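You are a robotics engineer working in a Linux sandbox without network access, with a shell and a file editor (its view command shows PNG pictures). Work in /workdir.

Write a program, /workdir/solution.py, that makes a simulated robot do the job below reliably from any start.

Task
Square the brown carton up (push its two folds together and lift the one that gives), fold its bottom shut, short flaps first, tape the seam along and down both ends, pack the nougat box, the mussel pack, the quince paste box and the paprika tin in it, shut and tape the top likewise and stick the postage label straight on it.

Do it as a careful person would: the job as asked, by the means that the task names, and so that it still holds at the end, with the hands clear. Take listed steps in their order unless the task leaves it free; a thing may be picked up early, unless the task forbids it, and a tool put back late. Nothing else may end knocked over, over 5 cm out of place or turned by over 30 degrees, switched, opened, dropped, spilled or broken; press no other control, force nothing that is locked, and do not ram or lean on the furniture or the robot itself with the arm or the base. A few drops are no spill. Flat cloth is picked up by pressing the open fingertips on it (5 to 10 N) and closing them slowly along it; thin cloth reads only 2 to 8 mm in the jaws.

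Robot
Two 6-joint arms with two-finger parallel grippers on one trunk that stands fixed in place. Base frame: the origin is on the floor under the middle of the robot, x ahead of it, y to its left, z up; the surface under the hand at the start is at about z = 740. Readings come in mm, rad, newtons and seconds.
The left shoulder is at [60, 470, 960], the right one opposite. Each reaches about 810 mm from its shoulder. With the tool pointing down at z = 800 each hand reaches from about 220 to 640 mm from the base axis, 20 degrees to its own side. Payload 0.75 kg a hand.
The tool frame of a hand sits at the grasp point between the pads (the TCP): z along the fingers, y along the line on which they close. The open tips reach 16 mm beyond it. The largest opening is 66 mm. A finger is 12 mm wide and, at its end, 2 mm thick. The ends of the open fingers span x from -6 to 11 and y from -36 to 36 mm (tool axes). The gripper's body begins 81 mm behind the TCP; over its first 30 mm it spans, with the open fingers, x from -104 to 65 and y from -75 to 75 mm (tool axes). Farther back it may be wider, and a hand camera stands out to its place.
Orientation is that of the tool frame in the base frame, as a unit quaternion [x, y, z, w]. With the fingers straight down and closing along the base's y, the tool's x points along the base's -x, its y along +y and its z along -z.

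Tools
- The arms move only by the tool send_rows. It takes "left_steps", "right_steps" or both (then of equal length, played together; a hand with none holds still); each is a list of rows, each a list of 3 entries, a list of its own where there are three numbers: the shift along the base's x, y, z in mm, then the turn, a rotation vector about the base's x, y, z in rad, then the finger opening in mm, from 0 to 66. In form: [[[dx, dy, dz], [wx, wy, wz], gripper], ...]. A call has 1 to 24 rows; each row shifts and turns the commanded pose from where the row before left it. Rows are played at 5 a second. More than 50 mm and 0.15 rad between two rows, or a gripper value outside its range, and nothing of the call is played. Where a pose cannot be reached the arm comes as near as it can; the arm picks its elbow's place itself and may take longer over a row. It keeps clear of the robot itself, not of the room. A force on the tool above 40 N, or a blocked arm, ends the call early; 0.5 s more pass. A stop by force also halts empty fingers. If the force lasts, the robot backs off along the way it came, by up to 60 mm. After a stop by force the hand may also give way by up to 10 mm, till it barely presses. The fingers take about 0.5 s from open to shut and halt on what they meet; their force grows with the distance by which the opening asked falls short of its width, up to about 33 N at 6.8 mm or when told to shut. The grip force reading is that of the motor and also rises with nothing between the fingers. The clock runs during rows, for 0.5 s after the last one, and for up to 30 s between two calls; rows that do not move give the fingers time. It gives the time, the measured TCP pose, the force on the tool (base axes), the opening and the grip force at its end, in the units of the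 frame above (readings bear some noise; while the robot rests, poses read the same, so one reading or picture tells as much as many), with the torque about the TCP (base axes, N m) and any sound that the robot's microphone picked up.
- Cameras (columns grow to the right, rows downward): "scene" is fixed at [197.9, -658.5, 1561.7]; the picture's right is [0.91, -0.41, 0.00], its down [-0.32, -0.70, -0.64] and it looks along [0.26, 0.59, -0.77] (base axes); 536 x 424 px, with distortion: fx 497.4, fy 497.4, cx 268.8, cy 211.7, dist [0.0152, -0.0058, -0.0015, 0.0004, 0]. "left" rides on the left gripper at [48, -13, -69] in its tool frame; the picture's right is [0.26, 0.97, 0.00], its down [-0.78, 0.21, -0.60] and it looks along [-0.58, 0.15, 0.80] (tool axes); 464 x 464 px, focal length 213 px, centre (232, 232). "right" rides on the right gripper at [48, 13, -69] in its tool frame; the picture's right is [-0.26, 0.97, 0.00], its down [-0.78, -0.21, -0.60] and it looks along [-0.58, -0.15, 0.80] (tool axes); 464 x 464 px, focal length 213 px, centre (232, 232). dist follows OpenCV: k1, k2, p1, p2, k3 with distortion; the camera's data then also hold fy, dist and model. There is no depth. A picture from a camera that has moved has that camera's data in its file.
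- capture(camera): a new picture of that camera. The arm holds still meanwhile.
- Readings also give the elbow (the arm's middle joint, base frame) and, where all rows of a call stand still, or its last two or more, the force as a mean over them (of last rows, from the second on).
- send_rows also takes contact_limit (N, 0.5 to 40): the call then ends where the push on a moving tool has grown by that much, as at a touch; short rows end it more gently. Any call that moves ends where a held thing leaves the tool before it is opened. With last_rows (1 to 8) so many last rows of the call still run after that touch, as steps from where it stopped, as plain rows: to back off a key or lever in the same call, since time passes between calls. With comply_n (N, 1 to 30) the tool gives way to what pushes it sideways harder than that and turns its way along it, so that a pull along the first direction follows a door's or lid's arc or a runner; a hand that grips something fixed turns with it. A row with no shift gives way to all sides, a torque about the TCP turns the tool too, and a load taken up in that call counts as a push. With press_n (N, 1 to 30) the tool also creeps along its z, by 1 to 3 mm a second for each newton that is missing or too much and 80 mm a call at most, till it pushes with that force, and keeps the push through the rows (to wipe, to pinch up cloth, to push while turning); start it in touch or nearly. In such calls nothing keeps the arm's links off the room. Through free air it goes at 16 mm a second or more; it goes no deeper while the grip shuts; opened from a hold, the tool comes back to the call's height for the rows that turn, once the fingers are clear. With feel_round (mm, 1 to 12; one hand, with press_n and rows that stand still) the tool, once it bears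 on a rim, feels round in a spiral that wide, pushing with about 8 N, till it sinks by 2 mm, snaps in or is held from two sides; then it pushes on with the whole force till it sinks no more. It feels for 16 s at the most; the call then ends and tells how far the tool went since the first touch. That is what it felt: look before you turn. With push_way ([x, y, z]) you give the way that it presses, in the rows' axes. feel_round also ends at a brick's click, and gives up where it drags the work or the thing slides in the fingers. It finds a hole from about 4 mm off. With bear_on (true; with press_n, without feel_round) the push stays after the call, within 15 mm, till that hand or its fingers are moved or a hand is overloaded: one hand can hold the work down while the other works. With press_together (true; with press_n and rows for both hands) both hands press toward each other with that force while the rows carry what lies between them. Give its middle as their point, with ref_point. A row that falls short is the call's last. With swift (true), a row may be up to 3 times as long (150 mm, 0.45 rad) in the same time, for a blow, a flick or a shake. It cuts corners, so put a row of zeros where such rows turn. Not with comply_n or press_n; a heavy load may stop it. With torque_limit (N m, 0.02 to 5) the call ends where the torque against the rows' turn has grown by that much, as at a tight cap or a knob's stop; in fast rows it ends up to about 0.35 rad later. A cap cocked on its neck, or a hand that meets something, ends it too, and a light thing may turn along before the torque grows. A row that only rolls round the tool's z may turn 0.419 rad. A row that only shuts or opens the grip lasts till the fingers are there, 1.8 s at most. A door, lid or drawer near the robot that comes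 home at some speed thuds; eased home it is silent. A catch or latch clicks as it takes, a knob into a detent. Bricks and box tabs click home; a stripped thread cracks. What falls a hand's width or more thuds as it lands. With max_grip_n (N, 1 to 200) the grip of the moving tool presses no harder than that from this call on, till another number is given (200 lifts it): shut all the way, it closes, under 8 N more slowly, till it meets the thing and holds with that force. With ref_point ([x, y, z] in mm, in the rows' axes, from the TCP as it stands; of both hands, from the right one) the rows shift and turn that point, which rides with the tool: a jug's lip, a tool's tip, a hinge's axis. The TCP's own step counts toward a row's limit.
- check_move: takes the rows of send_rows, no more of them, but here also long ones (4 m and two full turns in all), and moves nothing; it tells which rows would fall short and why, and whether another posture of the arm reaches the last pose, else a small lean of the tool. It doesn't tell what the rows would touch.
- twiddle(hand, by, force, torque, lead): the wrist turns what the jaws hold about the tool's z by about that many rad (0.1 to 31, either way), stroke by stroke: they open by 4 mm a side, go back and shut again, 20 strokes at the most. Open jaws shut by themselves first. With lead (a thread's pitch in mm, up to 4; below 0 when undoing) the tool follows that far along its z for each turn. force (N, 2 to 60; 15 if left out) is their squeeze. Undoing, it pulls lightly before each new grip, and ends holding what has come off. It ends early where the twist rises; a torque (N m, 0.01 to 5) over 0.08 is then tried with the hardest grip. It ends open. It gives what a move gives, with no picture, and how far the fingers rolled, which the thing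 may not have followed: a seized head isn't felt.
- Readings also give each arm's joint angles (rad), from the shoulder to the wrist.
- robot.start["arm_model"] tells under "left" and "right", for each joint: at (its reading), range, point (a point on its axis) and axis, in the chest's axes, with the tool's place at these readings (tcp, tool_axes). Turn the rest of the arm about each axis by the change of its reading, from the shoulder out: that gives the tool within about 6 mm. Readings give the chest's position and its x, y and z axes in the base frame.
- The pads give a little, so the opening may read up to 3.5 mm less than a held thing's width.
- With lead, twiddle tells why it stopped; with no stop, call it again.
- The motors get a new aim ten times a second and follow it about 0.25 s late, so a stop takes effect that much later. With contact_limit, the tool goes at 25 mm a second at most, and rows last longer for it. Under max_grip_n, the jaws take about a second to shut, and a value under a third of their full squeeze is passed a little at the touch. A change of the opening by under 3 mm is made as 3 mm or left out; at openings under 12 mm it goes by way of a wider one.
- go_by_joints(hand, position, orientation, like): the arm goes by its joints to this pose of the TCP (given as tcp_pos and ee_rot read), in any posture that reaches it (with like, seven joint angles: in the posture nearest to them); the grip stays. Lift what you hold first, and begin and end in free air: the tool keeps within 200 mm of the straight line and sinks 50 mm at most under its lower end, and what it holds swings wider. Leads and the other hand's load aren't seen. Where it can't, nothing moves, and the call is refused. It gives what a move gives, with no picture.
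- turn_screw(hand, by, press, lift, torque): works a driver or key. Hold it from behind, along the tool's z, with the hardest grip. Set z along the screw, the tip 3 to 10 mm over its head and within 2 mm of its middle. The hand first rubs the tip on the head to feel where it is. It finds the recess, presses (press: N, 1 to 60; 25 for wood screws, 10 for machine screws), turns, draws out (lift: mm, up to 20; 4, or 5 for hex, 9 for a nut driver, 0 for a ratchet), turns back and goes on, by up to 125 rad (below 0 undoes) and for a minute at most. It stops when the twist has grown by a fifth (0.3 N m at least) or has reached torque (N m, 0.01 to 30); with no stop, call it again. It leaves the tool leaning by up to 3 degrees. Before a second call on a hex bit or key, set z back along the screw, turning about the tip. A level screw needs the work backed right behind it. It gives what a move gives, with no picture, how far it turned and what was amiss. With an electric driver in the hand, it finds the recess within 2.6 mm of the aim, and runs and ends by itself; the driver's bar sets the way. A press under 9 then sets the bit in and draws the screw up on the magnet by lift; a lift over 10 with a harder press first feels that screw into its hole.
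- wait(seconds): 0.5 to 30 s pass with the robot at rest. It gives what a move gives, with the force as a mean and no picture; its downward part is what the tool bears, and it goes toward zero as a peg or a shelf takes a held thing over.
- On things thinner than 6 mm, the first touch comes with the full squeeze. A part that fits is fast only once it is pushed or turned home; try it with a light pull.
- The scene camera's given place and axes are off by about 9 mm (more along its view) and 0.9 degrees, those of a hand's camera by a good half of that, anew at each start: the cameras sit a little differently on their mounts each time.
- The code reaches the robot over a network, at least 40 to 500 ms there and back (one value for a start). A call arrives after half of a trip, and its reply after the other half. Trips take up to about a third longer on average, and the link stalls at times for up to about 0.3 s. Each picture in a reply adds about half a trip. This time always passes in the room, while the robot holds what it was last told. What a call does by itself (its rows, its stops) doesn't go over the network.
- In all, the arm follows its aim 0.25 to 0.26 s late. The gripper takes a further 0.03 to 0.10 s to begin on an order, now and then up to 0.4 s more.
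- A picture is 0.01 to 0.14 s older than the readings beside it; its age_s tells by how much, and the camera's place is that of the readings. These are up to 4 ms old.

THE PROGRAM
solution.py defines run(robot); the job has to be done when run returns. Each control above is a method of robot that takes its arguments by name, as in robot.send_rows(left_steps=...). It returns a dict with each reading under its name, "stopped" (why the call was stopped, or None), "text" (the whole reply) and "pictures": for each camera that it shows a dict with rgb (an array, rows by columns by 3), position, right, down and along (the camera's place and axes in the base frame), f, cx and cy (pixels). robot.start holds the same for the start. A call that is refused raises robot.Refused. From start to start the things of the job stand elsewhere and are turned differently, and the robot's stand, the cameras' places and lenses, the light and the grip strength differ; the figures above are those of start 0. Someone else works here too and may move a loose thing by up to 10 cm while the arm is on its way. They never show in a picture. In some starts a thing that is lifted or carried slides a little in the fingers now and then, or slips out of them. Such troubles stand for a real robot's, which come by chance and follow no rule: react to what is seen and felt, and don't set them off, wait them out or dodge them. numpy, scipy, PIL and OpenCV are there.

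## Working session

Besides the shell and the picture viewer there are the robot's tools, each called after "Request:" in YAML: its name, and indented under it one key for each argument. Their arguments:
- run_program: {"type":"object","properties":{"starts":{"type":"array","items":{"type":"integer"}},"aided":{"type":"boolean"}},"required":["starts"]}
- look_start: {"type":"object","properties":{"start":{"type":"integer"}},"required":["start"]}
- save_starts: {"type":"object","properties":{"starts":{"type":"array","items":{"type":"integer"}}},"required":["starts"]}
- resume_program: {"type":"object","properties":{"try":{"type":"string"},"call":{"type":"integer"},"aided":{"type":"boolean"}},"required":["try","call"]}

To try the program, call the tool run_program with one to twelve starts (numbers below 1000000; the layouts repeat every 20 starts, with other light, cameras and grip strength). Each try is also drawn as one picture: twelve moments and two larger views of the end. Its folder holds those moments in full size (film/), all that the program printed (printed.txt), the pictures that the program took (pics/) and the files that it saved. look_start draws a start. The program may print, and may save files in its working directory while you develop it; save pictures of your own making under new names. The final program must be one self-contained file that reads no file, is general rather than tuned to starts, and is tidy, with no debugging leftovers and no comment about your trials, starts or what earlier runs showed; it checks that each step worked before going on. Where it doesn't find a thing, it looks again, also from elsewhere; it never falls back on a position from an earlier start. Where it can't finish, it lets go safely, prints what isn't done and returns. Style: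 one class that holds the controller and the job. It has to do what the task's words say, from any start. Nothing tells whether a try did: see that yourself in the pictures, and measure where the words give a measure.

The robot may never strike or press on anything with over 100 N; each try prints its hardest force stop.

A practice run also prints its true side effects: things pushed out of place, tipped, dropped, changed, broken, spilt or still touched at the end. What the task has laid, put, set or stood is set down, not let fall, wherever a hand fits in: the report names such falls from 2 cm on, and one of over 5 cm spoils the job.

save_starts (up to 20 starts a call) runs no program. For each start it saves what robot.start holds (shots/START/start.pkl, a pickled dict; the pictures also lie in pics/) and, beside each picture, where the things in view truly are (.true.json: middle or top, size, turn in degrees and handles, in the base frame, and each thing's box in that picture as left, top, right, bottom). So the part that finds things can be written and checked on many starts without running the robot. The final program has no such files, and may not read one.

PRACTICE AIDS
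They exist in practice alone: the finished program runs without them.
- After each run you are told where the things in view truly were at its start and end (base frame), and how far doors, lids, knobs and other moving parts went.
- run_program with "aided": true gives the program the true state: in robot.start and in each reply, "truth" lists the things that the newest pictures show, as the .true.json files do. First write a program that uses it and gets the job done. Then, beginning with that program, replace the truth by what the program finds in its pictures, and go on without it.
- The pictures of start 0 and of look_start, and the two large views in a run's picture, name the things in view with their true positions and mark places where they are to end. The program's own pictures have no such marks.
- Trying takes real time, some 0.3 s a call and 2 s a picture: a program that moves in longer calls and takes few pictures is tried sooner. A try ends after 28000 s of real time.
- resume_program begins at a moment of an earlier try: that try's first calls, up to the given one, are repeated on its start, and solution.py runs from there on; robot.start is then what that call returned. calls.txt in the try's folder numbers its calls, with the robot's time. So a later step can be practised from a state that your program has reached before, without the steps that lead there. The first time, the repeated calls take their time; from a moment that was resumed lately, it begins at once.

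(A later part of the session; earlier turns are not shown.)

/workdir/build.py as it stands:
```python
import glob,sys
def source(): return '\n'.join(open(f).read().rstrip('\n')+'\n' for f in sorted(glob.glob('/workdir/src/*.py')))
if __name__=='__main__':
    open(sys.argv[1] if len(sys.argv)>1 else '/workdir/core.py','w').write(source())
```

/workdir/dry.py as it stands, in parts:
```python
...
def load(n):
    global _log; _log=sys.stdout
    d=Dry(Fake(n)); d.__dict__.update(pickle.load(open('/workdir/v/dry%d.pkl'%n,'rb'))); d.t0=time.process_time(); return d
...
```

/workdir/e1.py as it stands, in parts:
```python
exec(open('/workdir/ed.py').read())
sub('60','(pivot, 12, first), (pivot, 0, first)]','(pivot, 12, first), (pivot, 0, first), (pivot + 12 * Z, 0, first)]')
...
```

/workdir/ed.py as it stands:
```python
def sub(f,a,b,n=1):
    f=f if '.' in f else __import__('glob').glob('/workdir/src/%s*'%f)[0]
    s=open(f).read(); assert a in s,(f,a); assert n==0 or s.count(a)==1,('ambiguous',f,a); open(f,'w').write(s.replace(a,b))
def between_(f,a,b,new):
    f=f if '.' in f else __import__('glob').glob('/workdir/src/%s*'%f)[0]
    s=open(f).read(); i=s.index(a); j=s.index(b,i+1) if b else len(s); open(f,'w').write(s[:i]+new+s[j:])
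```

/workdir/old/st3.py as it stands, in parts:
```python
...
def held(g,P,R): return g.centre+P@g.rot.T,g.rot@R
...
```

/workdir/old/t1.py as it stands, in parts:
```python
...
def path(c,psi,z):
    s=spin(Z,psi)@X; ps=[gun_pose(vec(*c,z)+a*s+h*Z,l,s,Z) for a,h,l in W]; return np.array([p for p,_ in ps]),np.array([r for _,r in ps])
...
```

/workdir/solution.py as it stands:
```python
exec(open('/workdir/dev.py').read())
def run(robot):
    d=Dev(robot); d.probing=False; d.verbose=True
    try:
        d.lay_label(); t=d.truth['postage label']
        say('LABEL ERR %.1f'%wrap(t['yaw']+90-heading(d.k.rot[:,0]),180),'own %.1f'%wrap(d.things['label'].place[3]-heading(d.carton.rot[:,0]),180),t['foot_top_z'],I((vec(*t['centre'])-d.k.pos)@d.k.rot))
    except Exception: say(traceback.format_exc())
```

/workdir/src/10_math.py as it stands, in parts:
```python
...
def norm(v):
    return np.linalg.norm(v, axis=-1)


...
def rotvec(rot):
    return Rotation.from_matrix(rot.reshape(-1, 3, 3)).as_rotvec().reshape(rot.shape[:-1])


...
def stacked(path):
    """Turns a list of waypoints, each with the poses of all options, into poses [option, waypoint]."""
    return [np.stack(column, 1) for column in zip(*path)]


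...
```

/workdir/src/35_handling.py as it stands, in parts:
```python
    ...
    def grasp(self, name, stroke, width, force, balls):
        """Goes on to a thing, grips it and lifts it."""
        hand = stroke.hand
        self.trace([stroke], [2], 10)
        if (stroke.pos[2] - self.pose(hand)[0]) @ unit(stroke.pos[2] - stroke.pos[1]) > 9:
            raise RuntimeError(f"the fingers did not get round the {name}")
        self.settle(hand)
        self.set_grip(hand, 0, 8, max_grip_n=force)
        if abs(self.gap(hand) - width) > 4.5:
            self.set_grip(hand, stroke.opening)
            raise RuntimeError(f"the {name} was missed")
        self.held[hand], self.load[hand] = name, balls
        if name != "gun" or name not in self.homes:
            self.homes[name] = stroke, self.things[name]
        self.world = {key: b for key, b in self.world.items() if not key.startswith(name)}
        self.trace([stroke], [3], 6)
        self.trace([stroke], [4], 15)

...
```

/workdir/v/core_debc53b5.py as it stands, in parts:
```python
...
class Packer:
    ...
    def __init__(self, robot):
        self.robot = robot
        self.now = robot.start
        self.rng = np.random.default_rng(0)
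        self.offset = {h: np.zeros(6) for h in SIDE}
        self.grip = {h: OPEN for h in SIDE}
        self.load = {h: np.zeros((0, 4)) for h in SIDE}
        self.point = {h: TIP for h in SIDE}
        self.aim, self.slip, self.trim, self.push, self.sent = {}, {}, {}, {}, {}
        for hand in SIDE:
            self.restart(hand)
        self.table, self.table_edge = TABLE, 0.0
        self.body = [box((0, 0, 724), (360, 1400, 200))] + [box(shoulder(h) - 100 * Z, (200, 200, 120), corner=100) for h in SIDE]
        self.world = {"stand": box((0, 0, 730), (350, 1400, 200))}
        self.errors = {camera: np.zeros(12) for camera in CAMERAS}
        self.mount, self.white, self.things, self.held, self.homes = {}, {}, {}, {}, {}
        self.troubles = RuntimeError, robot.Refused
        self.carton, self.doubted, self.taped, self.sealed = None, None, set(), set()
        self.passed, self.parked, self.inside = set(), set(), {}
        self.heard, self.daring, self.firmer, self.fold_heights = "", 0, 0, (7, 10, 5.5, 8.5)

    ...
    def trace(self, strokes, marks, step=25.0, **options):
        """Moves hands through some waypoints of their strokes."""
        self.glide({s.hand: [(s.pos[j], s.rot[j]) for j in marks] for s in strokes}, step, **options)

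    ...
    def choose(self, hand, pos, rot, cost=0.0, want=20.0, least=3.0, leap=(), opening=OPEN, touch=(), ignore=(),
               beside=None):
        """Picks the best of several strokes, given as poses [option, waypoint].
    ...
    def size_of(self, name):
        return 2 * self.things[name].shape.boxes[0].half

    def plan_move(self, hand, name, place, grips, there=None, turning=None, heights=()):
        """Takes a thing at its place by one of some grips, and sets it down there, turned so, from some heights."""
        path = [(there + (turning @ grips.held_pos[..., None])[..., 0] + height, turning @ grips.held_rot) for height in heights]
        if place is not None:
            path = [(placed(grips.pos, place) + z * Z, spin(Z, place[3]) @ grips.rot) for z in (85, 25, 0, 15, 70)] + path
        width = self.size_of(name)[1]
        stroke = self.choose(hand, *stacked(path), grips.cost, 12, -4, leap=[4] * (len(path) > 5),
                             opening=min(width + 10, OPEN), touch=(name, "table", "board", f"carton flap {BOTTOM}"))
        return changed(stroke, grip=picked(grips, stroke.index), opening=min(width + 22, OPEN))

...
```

```bash
cd /workdir; sed -n 310,366p runs/135_start231/log.txt | cut -c1-260; grep -n "def box_grips" -A22 src/*.py | cut -c1-200; grep -c "get round" runs/134_*/printed.txt runs/122_*/printed.txt
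```

```text
    [527] move_good:2436 l 543 134 879 e -0 -1 2 F -1 1 -6 gap 47.5 
   [528] spot paprika tin moved 1.3 e 0.55 c 0.42 547 130 746 121 err 0 0 -0 -0.3 tilt 0
CK pack_next  call 529 t 945
   move nougat box 655 75 746 92 -> 352 -95 738 120
   tight left plan_move paprika tin -3 @2 (14 -64 -91); basin 14 @2 (-16 43 -40)
   [531] spot nougat box moved 0.7 e 0.53 c 0.35 655 75 746 92 err 1 -1 -0 0.6 tilt 0
   tight left plan_move paprika tin -0 @3 (-24 64 -91); table 7 @8 (-95 15 -107)
   tight left plan_move paprika tin -0 @3 (-24 64 -91); table 7 @8 (-95 15 -107)
   [534] spot nougat box moved 1.1 e 0.51 c 0.41 654 76 746 92 err -0 -0 -0 0.6 tilt 0
   tight left plan_move paprika tin -0 @3 (-24 64 -91); table 7 @8 (-95 15 -107)
    [535] approach:1524 l 648 115 789 e 0 2 -2 F -16 6 6 
    [539] grasp:1554 l 654 110 791 e 6 -4 25 F -16 11 20 
  FAILED pack_next  : the fingers did not get round the nougat box @ grasp:1556 < move_good:2428 < relay:2453 < pack_next:2468
    [540] withdraw:1606 l 642 126 834 e 0 0 -0 F 18 -6 -7 
    [541] withdraw:1606 l 636 139 902 e 1 1 -1 F 18 -8 -4 
   [546] fit 0.39 c 415 -290 789 yaw -174.8 up 0 100 0 th 90 fl 90 90 90 90 | -48 0 -48 0 (lrs, 1 s)
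         true    c 416 -289 788 yaw -176.3 up 0 100 -0 th 87 fl 90 90 90 90 | -49 0 -48 -1  err -0 -1 0 1.5
CK pack_next  call 547 t 974
   move nougat box 654 76 746 92 -> 367 -80 738 135
   tight left plan_move paprika tin -0 @3 (-24 64 -91); table 7 @8 (-95 15 -107)
   [549] spot nougat box moved 0.4 e 0.51 c 0.38 654 76 746 92 err -0 0 -0 0.6 tilt 0
   tight left plan_move paprika tin -0 @2 (-24 64 -91); table 7 @8 (-95 15 -107)
    [550] approach:1524 l 649 115 789 e 1 1 -2 F -17 7 5 
    [554] grasp:1554 l 658 117 790 e 10 3 25 F -13 9 18 
  FAILED pack_next  : the fingers did not get round the nougat box @ grasp:1556 < move_good:2428 < relay:2453 < pack_next:2468
    [555] withdraw:1606 l 642 127 836 e 1 0 1 F 17 -7 -7 
    [556] withdraw:1606 l 635 139 903 e -0 0 1 F 18 -7 -4 
   [561] fit 0.39 c 415 -290 789 yaw -174.9 up 0 100 0 th 90 fl 90 90 90 90 | -48 0 -48 0 (lrs, 1 s)
         true    c 416 -289 788 yaw -176.3 up -0 100 0 th 87 fl 90 90 90 90 | -49 0 -48 -1  err -0 -1 1 1.4
CK pack_next  call 562 t 997
   move nougat box 654 76 746 92 -> 367 -80 738 135
   tight left plan_move paprika tin -0 @2 (-24 64 -91); table 7 @8 (-95 15 -107)
   [564] spot nougat box moved 0.4 e 0.50 c 0.36 654 76 746 92 err -0 -0 -0 0.6 tilt 0
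   tight left plan_move paprika tin -0 @3 (-24 64 -91); table 7 @8 (-95 15 -107)
    [565] approach:1524 l 649 116 789 e 1 2 -2 F -16 7 5 
    [569] grasp:1554 l 659 115 791 e 11 2 25 F -12 8 17 
  FAILED pack_next  : the fingers did not get round the nougat box @ grasp:1556 < move_good:2428 < relay:2453 < pack_next:2468
    [570] withdraw:1606 l 643 126 836 e 2 -0 2 F 17 -7 -6 
    [571] withdraw:1606 l 636 138 905 e 1 -1 2 F 17 -7 -3 
   [576] fit 0.40 c 415 -290 789 yaw -175.0 up 0 100 0 th 90 fl 90 90 90 90 | -48 0 -48 0 (lrs, 1 s)
         true    c 416 -289 788 yaw -176.3 up -0 100 0 th 87 fl 90 90 90 90 | -49 0 -48 -1  err -0 -1 1 1.3
CK pack_next  call 577 t 1020
   move nougat box 654 76 746 92 -> 382 -80 738 135
   tight left plan_move paprika tin -0 @3 (-24 64 -91); feeder 1 @7 (16 -43 -40)
   [579] spot nougat box moved 0.0 e 0.51 c 0.38 654 76 746 92 err -0 1 -0 0.6 tilt 0
   tight left plan_move paprika tin -0 @3 (-24 64 -91); feeder 1 @7 (16 -43 -40)
    [580] approach:1524 l 649 116 789 e 1 3 -2 F -16 7 6 
    [584] grasp:1554 l 650 114 770 e 2 0 4 F -17 8 12 
    [588] grasp:1558 l 649 113 771 e 1 -0 6 F -1 1 16 gap 55.1 
    [589] grasp:1566 l 645 115 773 e -2 2 -8 F 18 -7 -7 gap 54.0 
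    [590] grasp:1567 l 640 113 819 e -8 -1 -17 F 19 -7 -8 gap 53.2 
    [594] move_good:2431 l 349 -56 790 e -3 -2 -2 F -4 7 3 gap 52.9 
    [597] move_good:2431 l 351 -56 768 e -2 -2 -2 F -5 10 6 gap 52.1 
    [601] move_good:2433 l 354 -58 765 e 2 -4 10 F -5 12 12 gap 51.3 
    [602] let_go:1570 l 353 -57 758 e -0 -3 3 F -1 6 4 gap 62.1 
    [603] move_good:2436 l 350 -55 829 e -2 -1 1 F 4 -11 -7 gap 62.1 
   [604] spot nougat box moved 9.2 e 0.64 c 0.46 386 -84 738 138 err -1 -1 -0 -0.3 tilt 0
src/15_carton.py:176:def box_grips(size, pitches, offsets, rolls=(0,), skews=(0,)):
src/15_carton.py-177-    """Tool poses, in the axes of a box that stands on its origin, that take it by its long sides; and their cost.
src/15_carton.py-178-
src/15_carton.py-179-    Fingers that come rolled or skewed turn the box as they shut: held is the pose that is likely afterward.
src/15_carton.py-180-    """
src/15_carton.py-181-    pitch, offset, roll, skew, flip = grid(pitches, offsets, rolls, skews, [0, 180])
src/15_carton.py-182-    slope = np.radians(np.abs(roll))
src/15_carton.py-183-    height = np.minimum(size[2] - max(13, size[2] / 3) + 6 * np.abs(np.sin(np.radians(pitch))),
src/15_carton.py-184-                        size[2] - 7 - (size[1] / 2 + 8) * np.tan(slope))
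src/15_carton.py-185-    tips = np.outer(offset, X) + np.outer(height, Z)
src/15_carton.py-186-    rot, held = (spin(Z, flip + part * skew) @ spin(X, part * roll) @ spin(Y, pitch) @ frame(-Z, x=-X) for part in (1, 0.4))
src/15_carton.py-187-    cost = np.abs(pitch) / 15 + np.abs(offset) / 12 + np.abs(roll) / 5 + np.abs(skew) / 6
src/15_carton.py-188-    return picked(Record(pos=tips - rot @ TIP, rot=rot, held_pos=tips - held @ TIP, held_rot=held, cost=cost),
src/15_carton.py-189-                  height > OPEN / 2 * np.sin(slope))
src/15_carton.py-190-
src/15_carton.py-191-
src/15_carton.py-192-def gun_hold():
src/15_carton.py-193-    """How the tool is turned in the gun's own axes while it holds the handle."""
src/15_carton.py-194-    return frame(tilted(45, 0), x=X)
src/15_carton.py-195-
src/15_carton.py-196-
src/15_carton.py-197-def gun_load():
src/15_carton.py-198-    return np.vstack([fill(b, 20) for b in gun_boxes(-GUN_GRIP @ gun_hold(), gun_hold().T).values()])
runs/134_start221/printed.txt:0
runs/134_start224/printed.txt:0
runs/134_start226/printed.txt:1
runs/134_start228/printed.txt:0
runs/134_start229/printed.txt:1
runs/134_start230/printed.txt:0
runs/134_start232/printed.txt:1
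runs/134_start233/printed.txt:0
runs/122_start200/printed.txt:0
runs/122_start202/printed.txt:0
runs/122_start203/printed.txt:0
runs/122_start205/printed.txt:0
runs/122_start207/printed.txt:0
runs/122_start211/printed.txt:2
runs/122_start214/printed.txt:0
runs/122_start216/printed.txt:0
```

```bash
cd /workdir; cp -r src old/src_143; cat > /tmp/e.py <<'EOF'
exec(open('/workdir/ed.py').read())
sub('70','''        width = self.size_of(name)[1]
        stroke = self.choose(hand, *stacked(path), grips.cost, 12, -4,''','''        width = self.size_of(name)[1]
        cost = grips.cost + sum(1.5 * (norm(rotvec(path[2][1] @ rot.T)) < 0.15) for rot in self.missed)
        stroke = self.choose(hand, *stacked(path), cost, 12, -4,''')
sub('35','''        hand = stroke.hand
        self.trace([stroke], [2], 10)
''','''        hand = stroke.hand
        self.missed.append(stroke.rot[2])
        self.trace([stroke], [2], 10)
''')
sub('35','''        self.held[hand], self.load[hand] = name, balls
''','''        self.held[hand], self.load[hand], self.missed = name, balls, []
''')
sub('20','''        self.passed, self.parked, self.inside = set(), set(), {}
''','''        self.passed, self.parked, self.inside, self.missed = set(), set(), {}, []
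''')
EOF
python3 /tmp/e.py; grep -n "def rotvec" -A6 src/10_math.py; grep -n "def stacked" -A6 src/*.py; sed -n 1,60p dry.py; ls -la v/dry*.txt | tail -22
```

```text
28:def rotvec(rot):
29-    return Rotation.from_matrix(rot.reshape(-1, 3, 3)).as_rotvec().reshape(rot.shape[:-1])
30-
31-
32-def heading(v):
33-    return np.degrees(np.arctan2(v[1], v[0]))
34-
src/10_math.py:118:def stacked(path):
src/10_math.py-119-    """Turns a list of waypoints, each with the poses of all options, into poses [option, waypoint]."""
src/10_math.py-120-    return [np.stack(column, 1) for column in zip(*path)]
src/10_math.py-121-
src/10_math.py-122-
src/10_math.py-123-def box(centre, size, rot=None, corner=0.0):
src/10_math.py-124-    """A box whose edges along its z are rounded by corner."""
exec(open('/workdir/dev.py').read())
class Fake:
    class Refused(Exception): pass
    def __init__(s,n): s.start=pickle.load(open('/workdir/shots/%d/start.pkl'%n,'rb'))
class Dry(Dev):
    rows=0
    def call(s,name,**kw):
        s.n+=1; r=dict(s.now); r['stopped']=None
        k=max([len(v) for n,v in kw.items() if n.endswith('_steps')]+[0]); r['t']+=k/5+.8+kw.get('seconds',0)+3*(name=='go_by_joints')
        for h in SIDE:
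            p,R=forward(h,s.aim[h]); r[h+'_tcp_pos']=p.tolist(); r[h+'_ee_rot']=Rotation.from_matrix(R).as_quat().tolist(); r[h+'_joint angles']=np.insert(s.aim[h],2,0).tolist()
            r[h+'_finger_gap']=max(s.grip[h],s.width.get(h,0))
        s.now=r; s.heard+='rip snap'; return r
    width={}
    def grasp(s,name,stroke,width,*a):
        s.width={stroke.hand:width}; Packer.grasp(s,name,stroke,width,*a)
    def unload(s,h): s.width={}; return Packer.unload(s,h)
    def snapshot(s,c): s.call('capture'); return None
    def ck(s,name=''): say('CK',name,'t %.0f'%s.now['t'],'cpu %.0f'%(time.process_time()-s.t0))
    def match_carton(s,guesses,views,**f): return changed(guesses[0],score=1)
    def spot(s,n,views,*a): s.note(n,s.things[n].shape,s.things[n].place); return 0
    def check_carton(s,views): pass
    def pinch_flap(s): s.set_grip("right",0)
    def buckle(s,*a): Packer.buckle(s,*a); return True
    def see_flat(s): s.look(vec(*s.carton.pos[:2],s.table),0,distance=340); return True
    def see_anyhow(s,*a): s.look(s.carton.pos,0,distance=360)
    def tape_cover(s):
        top, ahead, left = lid(s.carton)
        for way in (1,-1): s.peek("right", top + way * HALF_LONG * ahead, heading(way * ahead - 0.7 * left), 40, 200)
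        return [1]
    def survey(s):
        s.__dict__.update(pickle.load(open('/workdir/v/map%d.pkl'%s.layout,'rb'))); s.homes={}; s.passed=set(); s.parked=set()
        for h in SIDE: s.restart(h); s.rest(h)
    def free_hands(s):
        pickle.dump({k:v for k,v in s.__dict__.items() if k not in('robot','troubles')},open('/workdir/v/dry%d.pkl'%s.layout,'wb')); return Packer.free_hands(s)
    def attempt(s,step,*a):
        s.ck(step.__name__+' '+' '.join(str(x) if not isinstance(x,Record) else I(x.pos[:2]) for x in a)); step(*a)
def load(n):
    global _log; _log=sys.stdout
    d=Dry(Fake(n)); d.__dict__.update(pickle.load(open('/workdir/v/dry%d.pkl'%n,'rb'))); d.t0=time.process_time(); return d
if __name__=='__main__' and len(sys.argv)>1:
    _log=sys.stdout
    for n in map(int,sys.argv[1:]):
        say('######## layout',n); d=Dry(Fake(n)); d.layout=n; d.t0=time.process_time()
        try: d.work()
        except Exception: say(traceback.format_exc())
        say('end t %.0f calls %d cpu %.0f'%(d.now['t'],d.n,time.process_time()-d.t0))
-rw-r--r-- 1 agent agent 2034 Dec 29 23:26 v/dry1.txt
-rw-r--r-- 1 agent agent 2493 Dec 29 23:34 v/dry10.txt
-rw-r--r-- 1 agent agent 2540 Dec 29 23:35 v/dry11.txt
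-rw-r--r-- 1 agent agent 2156 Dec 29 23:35 v/dry12.txt
-rw-r--r-- 1 agent agent  554 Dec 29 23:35 v/dry13.txt
-rw-r--r-- 1 agent agent 2170 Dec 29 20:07 v/dry14.txt
-rw-r--r-- 1 agent agent 2227 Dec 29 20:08 v/dry15.txt
-rw-r--r-- 1 agent agent 2399 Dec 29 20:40 v/dry16.txt
-rw-r--r-- 1 agent agent 2111 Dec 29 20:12 v/dry17.txt
-rw-r--r-- 1 agent agent 2035 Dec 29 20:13 v/dry18.txt
-rw-r--r-- 1 agent agent 2060 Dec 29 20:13 v/dry19.txt
-rw-r--r-- 1 agent agent 2398 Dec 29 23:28 v/dry2.txt
-rw-r--r-- 1 agent agent 2395 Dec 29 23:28 v/dry3.txt
-rw-r--r-- 1 agent agent 2101 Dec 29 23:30 v/dry4.txt
-rw-r--r-- 1 agent agent 2487 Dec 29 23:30 v/dry5.txt
-rw-r--r-- 1 agent agent 2157 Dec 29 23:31 v/dry6.txt
-rw-r--r-- 1 agent agent 2044 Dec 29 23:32 v/dry7.txt
-rw-r--r-- 1 agent agent 2109 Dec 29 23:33 v/dry8.txt
-rw-r--r-- 1 agent agent 2109 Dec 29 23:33 v/dry9.txt
-rw-r--r-- 1 agent agent 8060 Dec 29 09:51 v/dry_a.txt
-rw-r--r-- 1 agent agent 3629 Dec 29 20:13 v/dryall.txt
-rw-r--r-- 1 agent agent    0 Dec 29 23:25 v/dryall_142.txt
```

```bash
cd /workdir; for i in $(seq 1 110); do if [ -s v/dryall_142.txt ] && [ $(wc -l < v/dryall_142.txt) -ge 20 ]; then break; fi; sleep 5; done; cat v/dryall_142.txt | cut -c1-200
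```

```text
0: end t 1223 calls 627 cpu 113  | 439,-285,-68:5.5  444,-226,-78:0.2  367,-188,-17:6.3  363,-202,-5:3.1  345,-170,-6:4.7  365,-363,-8:8.9  379,-195,-26:3.6  379,-186,-20:1.8  
1: end t 1137 calls 591 cpu 99  | 464,-243,-62:1.1  429,-228,-71:0.4  377,-186,-16:3.5  383,-201,3:1.7  386,-139,-19:4.6  397,-312,-20:8.0  376,-153,-20:2.0  362,-115,-19:1.5  
2: end t 1157 calls 598 cpu 105  | 453,-196,-77:2.0  421,-225,-83:0.2  359,-159,-16:3.1  396,-154,4:1.7  372,-72,-16:3.3  373,-290,-24:8.0  374,-147,-23:4.5  381,-81,-2:4.9  
3: end t 1201 calls 621 cpu 100  | 430,-228,-86:3.9  441,-202,-86:0.2  419,-175,-28:12.7  418,-174,2:1.8  408,-103,0:3.3  412,-276,2:7.8  417,-129,-21:3.9  417,-120,-15:1.5  
4: end t 1155 calls 603 cpu 90  | 454,-169,89:5.8  425,-142,89:0.8  353,-156,-13:4.9  396,-104,3:2.0  387,-57,-1:2.6  382,-294,-8:7.8  374,-150,-22:1.5  373,-96,-19:1.7  
5: end t 1268 calls 655 cpu 97  | 362,-292,-90:7.8  393,-250,-83:0.2  357,-190,-22:7.4  362,-206,8:5.1  382,-195,-14:5.9  388,-302,-35:10.1  380,-190,-15:10.8  355,-189,1:6.8  
6: end t 1224 calls 634 cpu 88  | 501,-156,-82:1.1  417,-121,89:0.7  380,-174,-20:5.5  397,-170,2:1.7  384,-80,-19:2.9  381,-272,-3:7.8  376,-159,-22:6.8  368,-95,10:1.7  
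7: end t 1150 calls 596 cpu 104  | 379,-250,-82:4.0  423,-236,-82:0.2  369,-208,-12:3.9  401,-187,2:1.9  379,-182,-28:5.5  406,-303,-15:8.0  374,-163,-23:6.4  374,-138,8:4.5  
8: end t 1179 calls 609 cpu 99  | 451,-199,-71:1.9  412,-149,-76:0.8  383,-196,-15:4.4  409,-141,2:1.7  371,-97,-23:3.4  394,-281,-2:7.8  375,-147,-22:1.4  365,-85,-19:1.5  
9: end t 1171 calls 606 cpu 84  | 448,-193,-70:1.9  398,-185,-63:0.8  380,-187,-16:5.4  402,-143,5:1.7  377,-86,-19:2.9  375,-271,-2:7.8  379,-146,-22:1.8  389,-59,-13:2.3  
10: end t 1209 calls 625 cpu 90  | 354,-345,-88:11.4  414,-292,-83:2.4  364,-238,-22:9.0  371,-227,-5:4.9  349,-221,-7:7.1  396,-367,-25:21.0  373,-237,-26:11.2  364,-221,-9:7.4  
11: end t 1286 calls 665 cpu 102  | 416,-202,-82:17.6  434,-202,-84:0.2  417,-157,-27:15.5  407,-179,6:5.9  411,-132,-5:3.9  401,-295,-1:16.8  420,-151,-26:9.6  403,-111,2:4.7  
12: end t 1152 calls 603 cpu 77  | 503,-206,-67:1.0  421,-231,-61:0.8  415,-178,-27:11.7  403,-149,3:1.7  420,-51,1:2.9  401,-288,-5:7.8  414,-150,-24:9.5  418,-50,8:1.6  
13: end t 1138 calls 580 cpu 95  | 452,-249,-52:3.6  395,-186,-53:1.3  366,-175,-12:3.6  414,-163,2:1.7  380,-150,-14:4.6  369,-326,-23:9.2  377,-148,-21:2.6  378,-148,-20:1.8  
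14: end t 1208 calls 635 cpu 99  | 394,-161,90:4.0  411,-117,88:0.7  374,-183,-15:3.7  422,-107,-3:1.7  375,-118,-18:3.6  392,-274,-5:7.8  376,-143,-22:8.0  355,-124,8:3.4  
15: end t 1171 calls 617 cpu 94  | 414,-163,-89:3.1  401,-125,88:0.7  408,-179,-23:11.8  403,-124,-1:1.7  400,-64,-0:2.9  405,-257,-6:8.0  416,-146,-26:3.5  432,-93,-19:1.5  
16: end t 1274 calls 662 cpu 138  | 436,-296,-56:9.9  439,-228,-68:0.7  380,-185,-20:7.6  363,-215,1:10.4  364,-171,-0:4.6  392,-383,-7:19.0  368,-217,-28:5.9  388,-265,-22:1.8  
17: end t 1172 calls 606 cpu 101  | 496,-211,-69:2.4  443,-230,-77:0.2  377,-190,-14:3.8  407,-162,3:1.7  366,-94,-16:3.3  410,-299,-7:7.8  379,-133,-22:1.6  368,-104,-22:1.5  
18: end t 1180 calls 604 cpu 93  | 421,-298,-67:3.8  408,-248,-71:0.7  375,-183,-18:7.4  365,-203,6:2.8  384,-162,1:4.6  392,-350,-26:8.3  372,-196,-23:6.9  334,-160,-0:5.3  
19: end t 1179 calls 610 cpu 85  | 404,-310,-82:5.7  401,-251,-77:0.3  363,-202,-15:4.0  391,-202,2:1.8  339,-196,-9:5.9  347,-341,-6:8.6  380,-207,-17:9.3  339,-202,8:5.0  
```

```bash
cd /workdir; python3 build.py solution.py; wc -l solution.py; python3 -c "import ast;ast.parse(open('solution.py').read())"; cp solution.py old/solution_144.py
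```

```text
2611 solution.py
```

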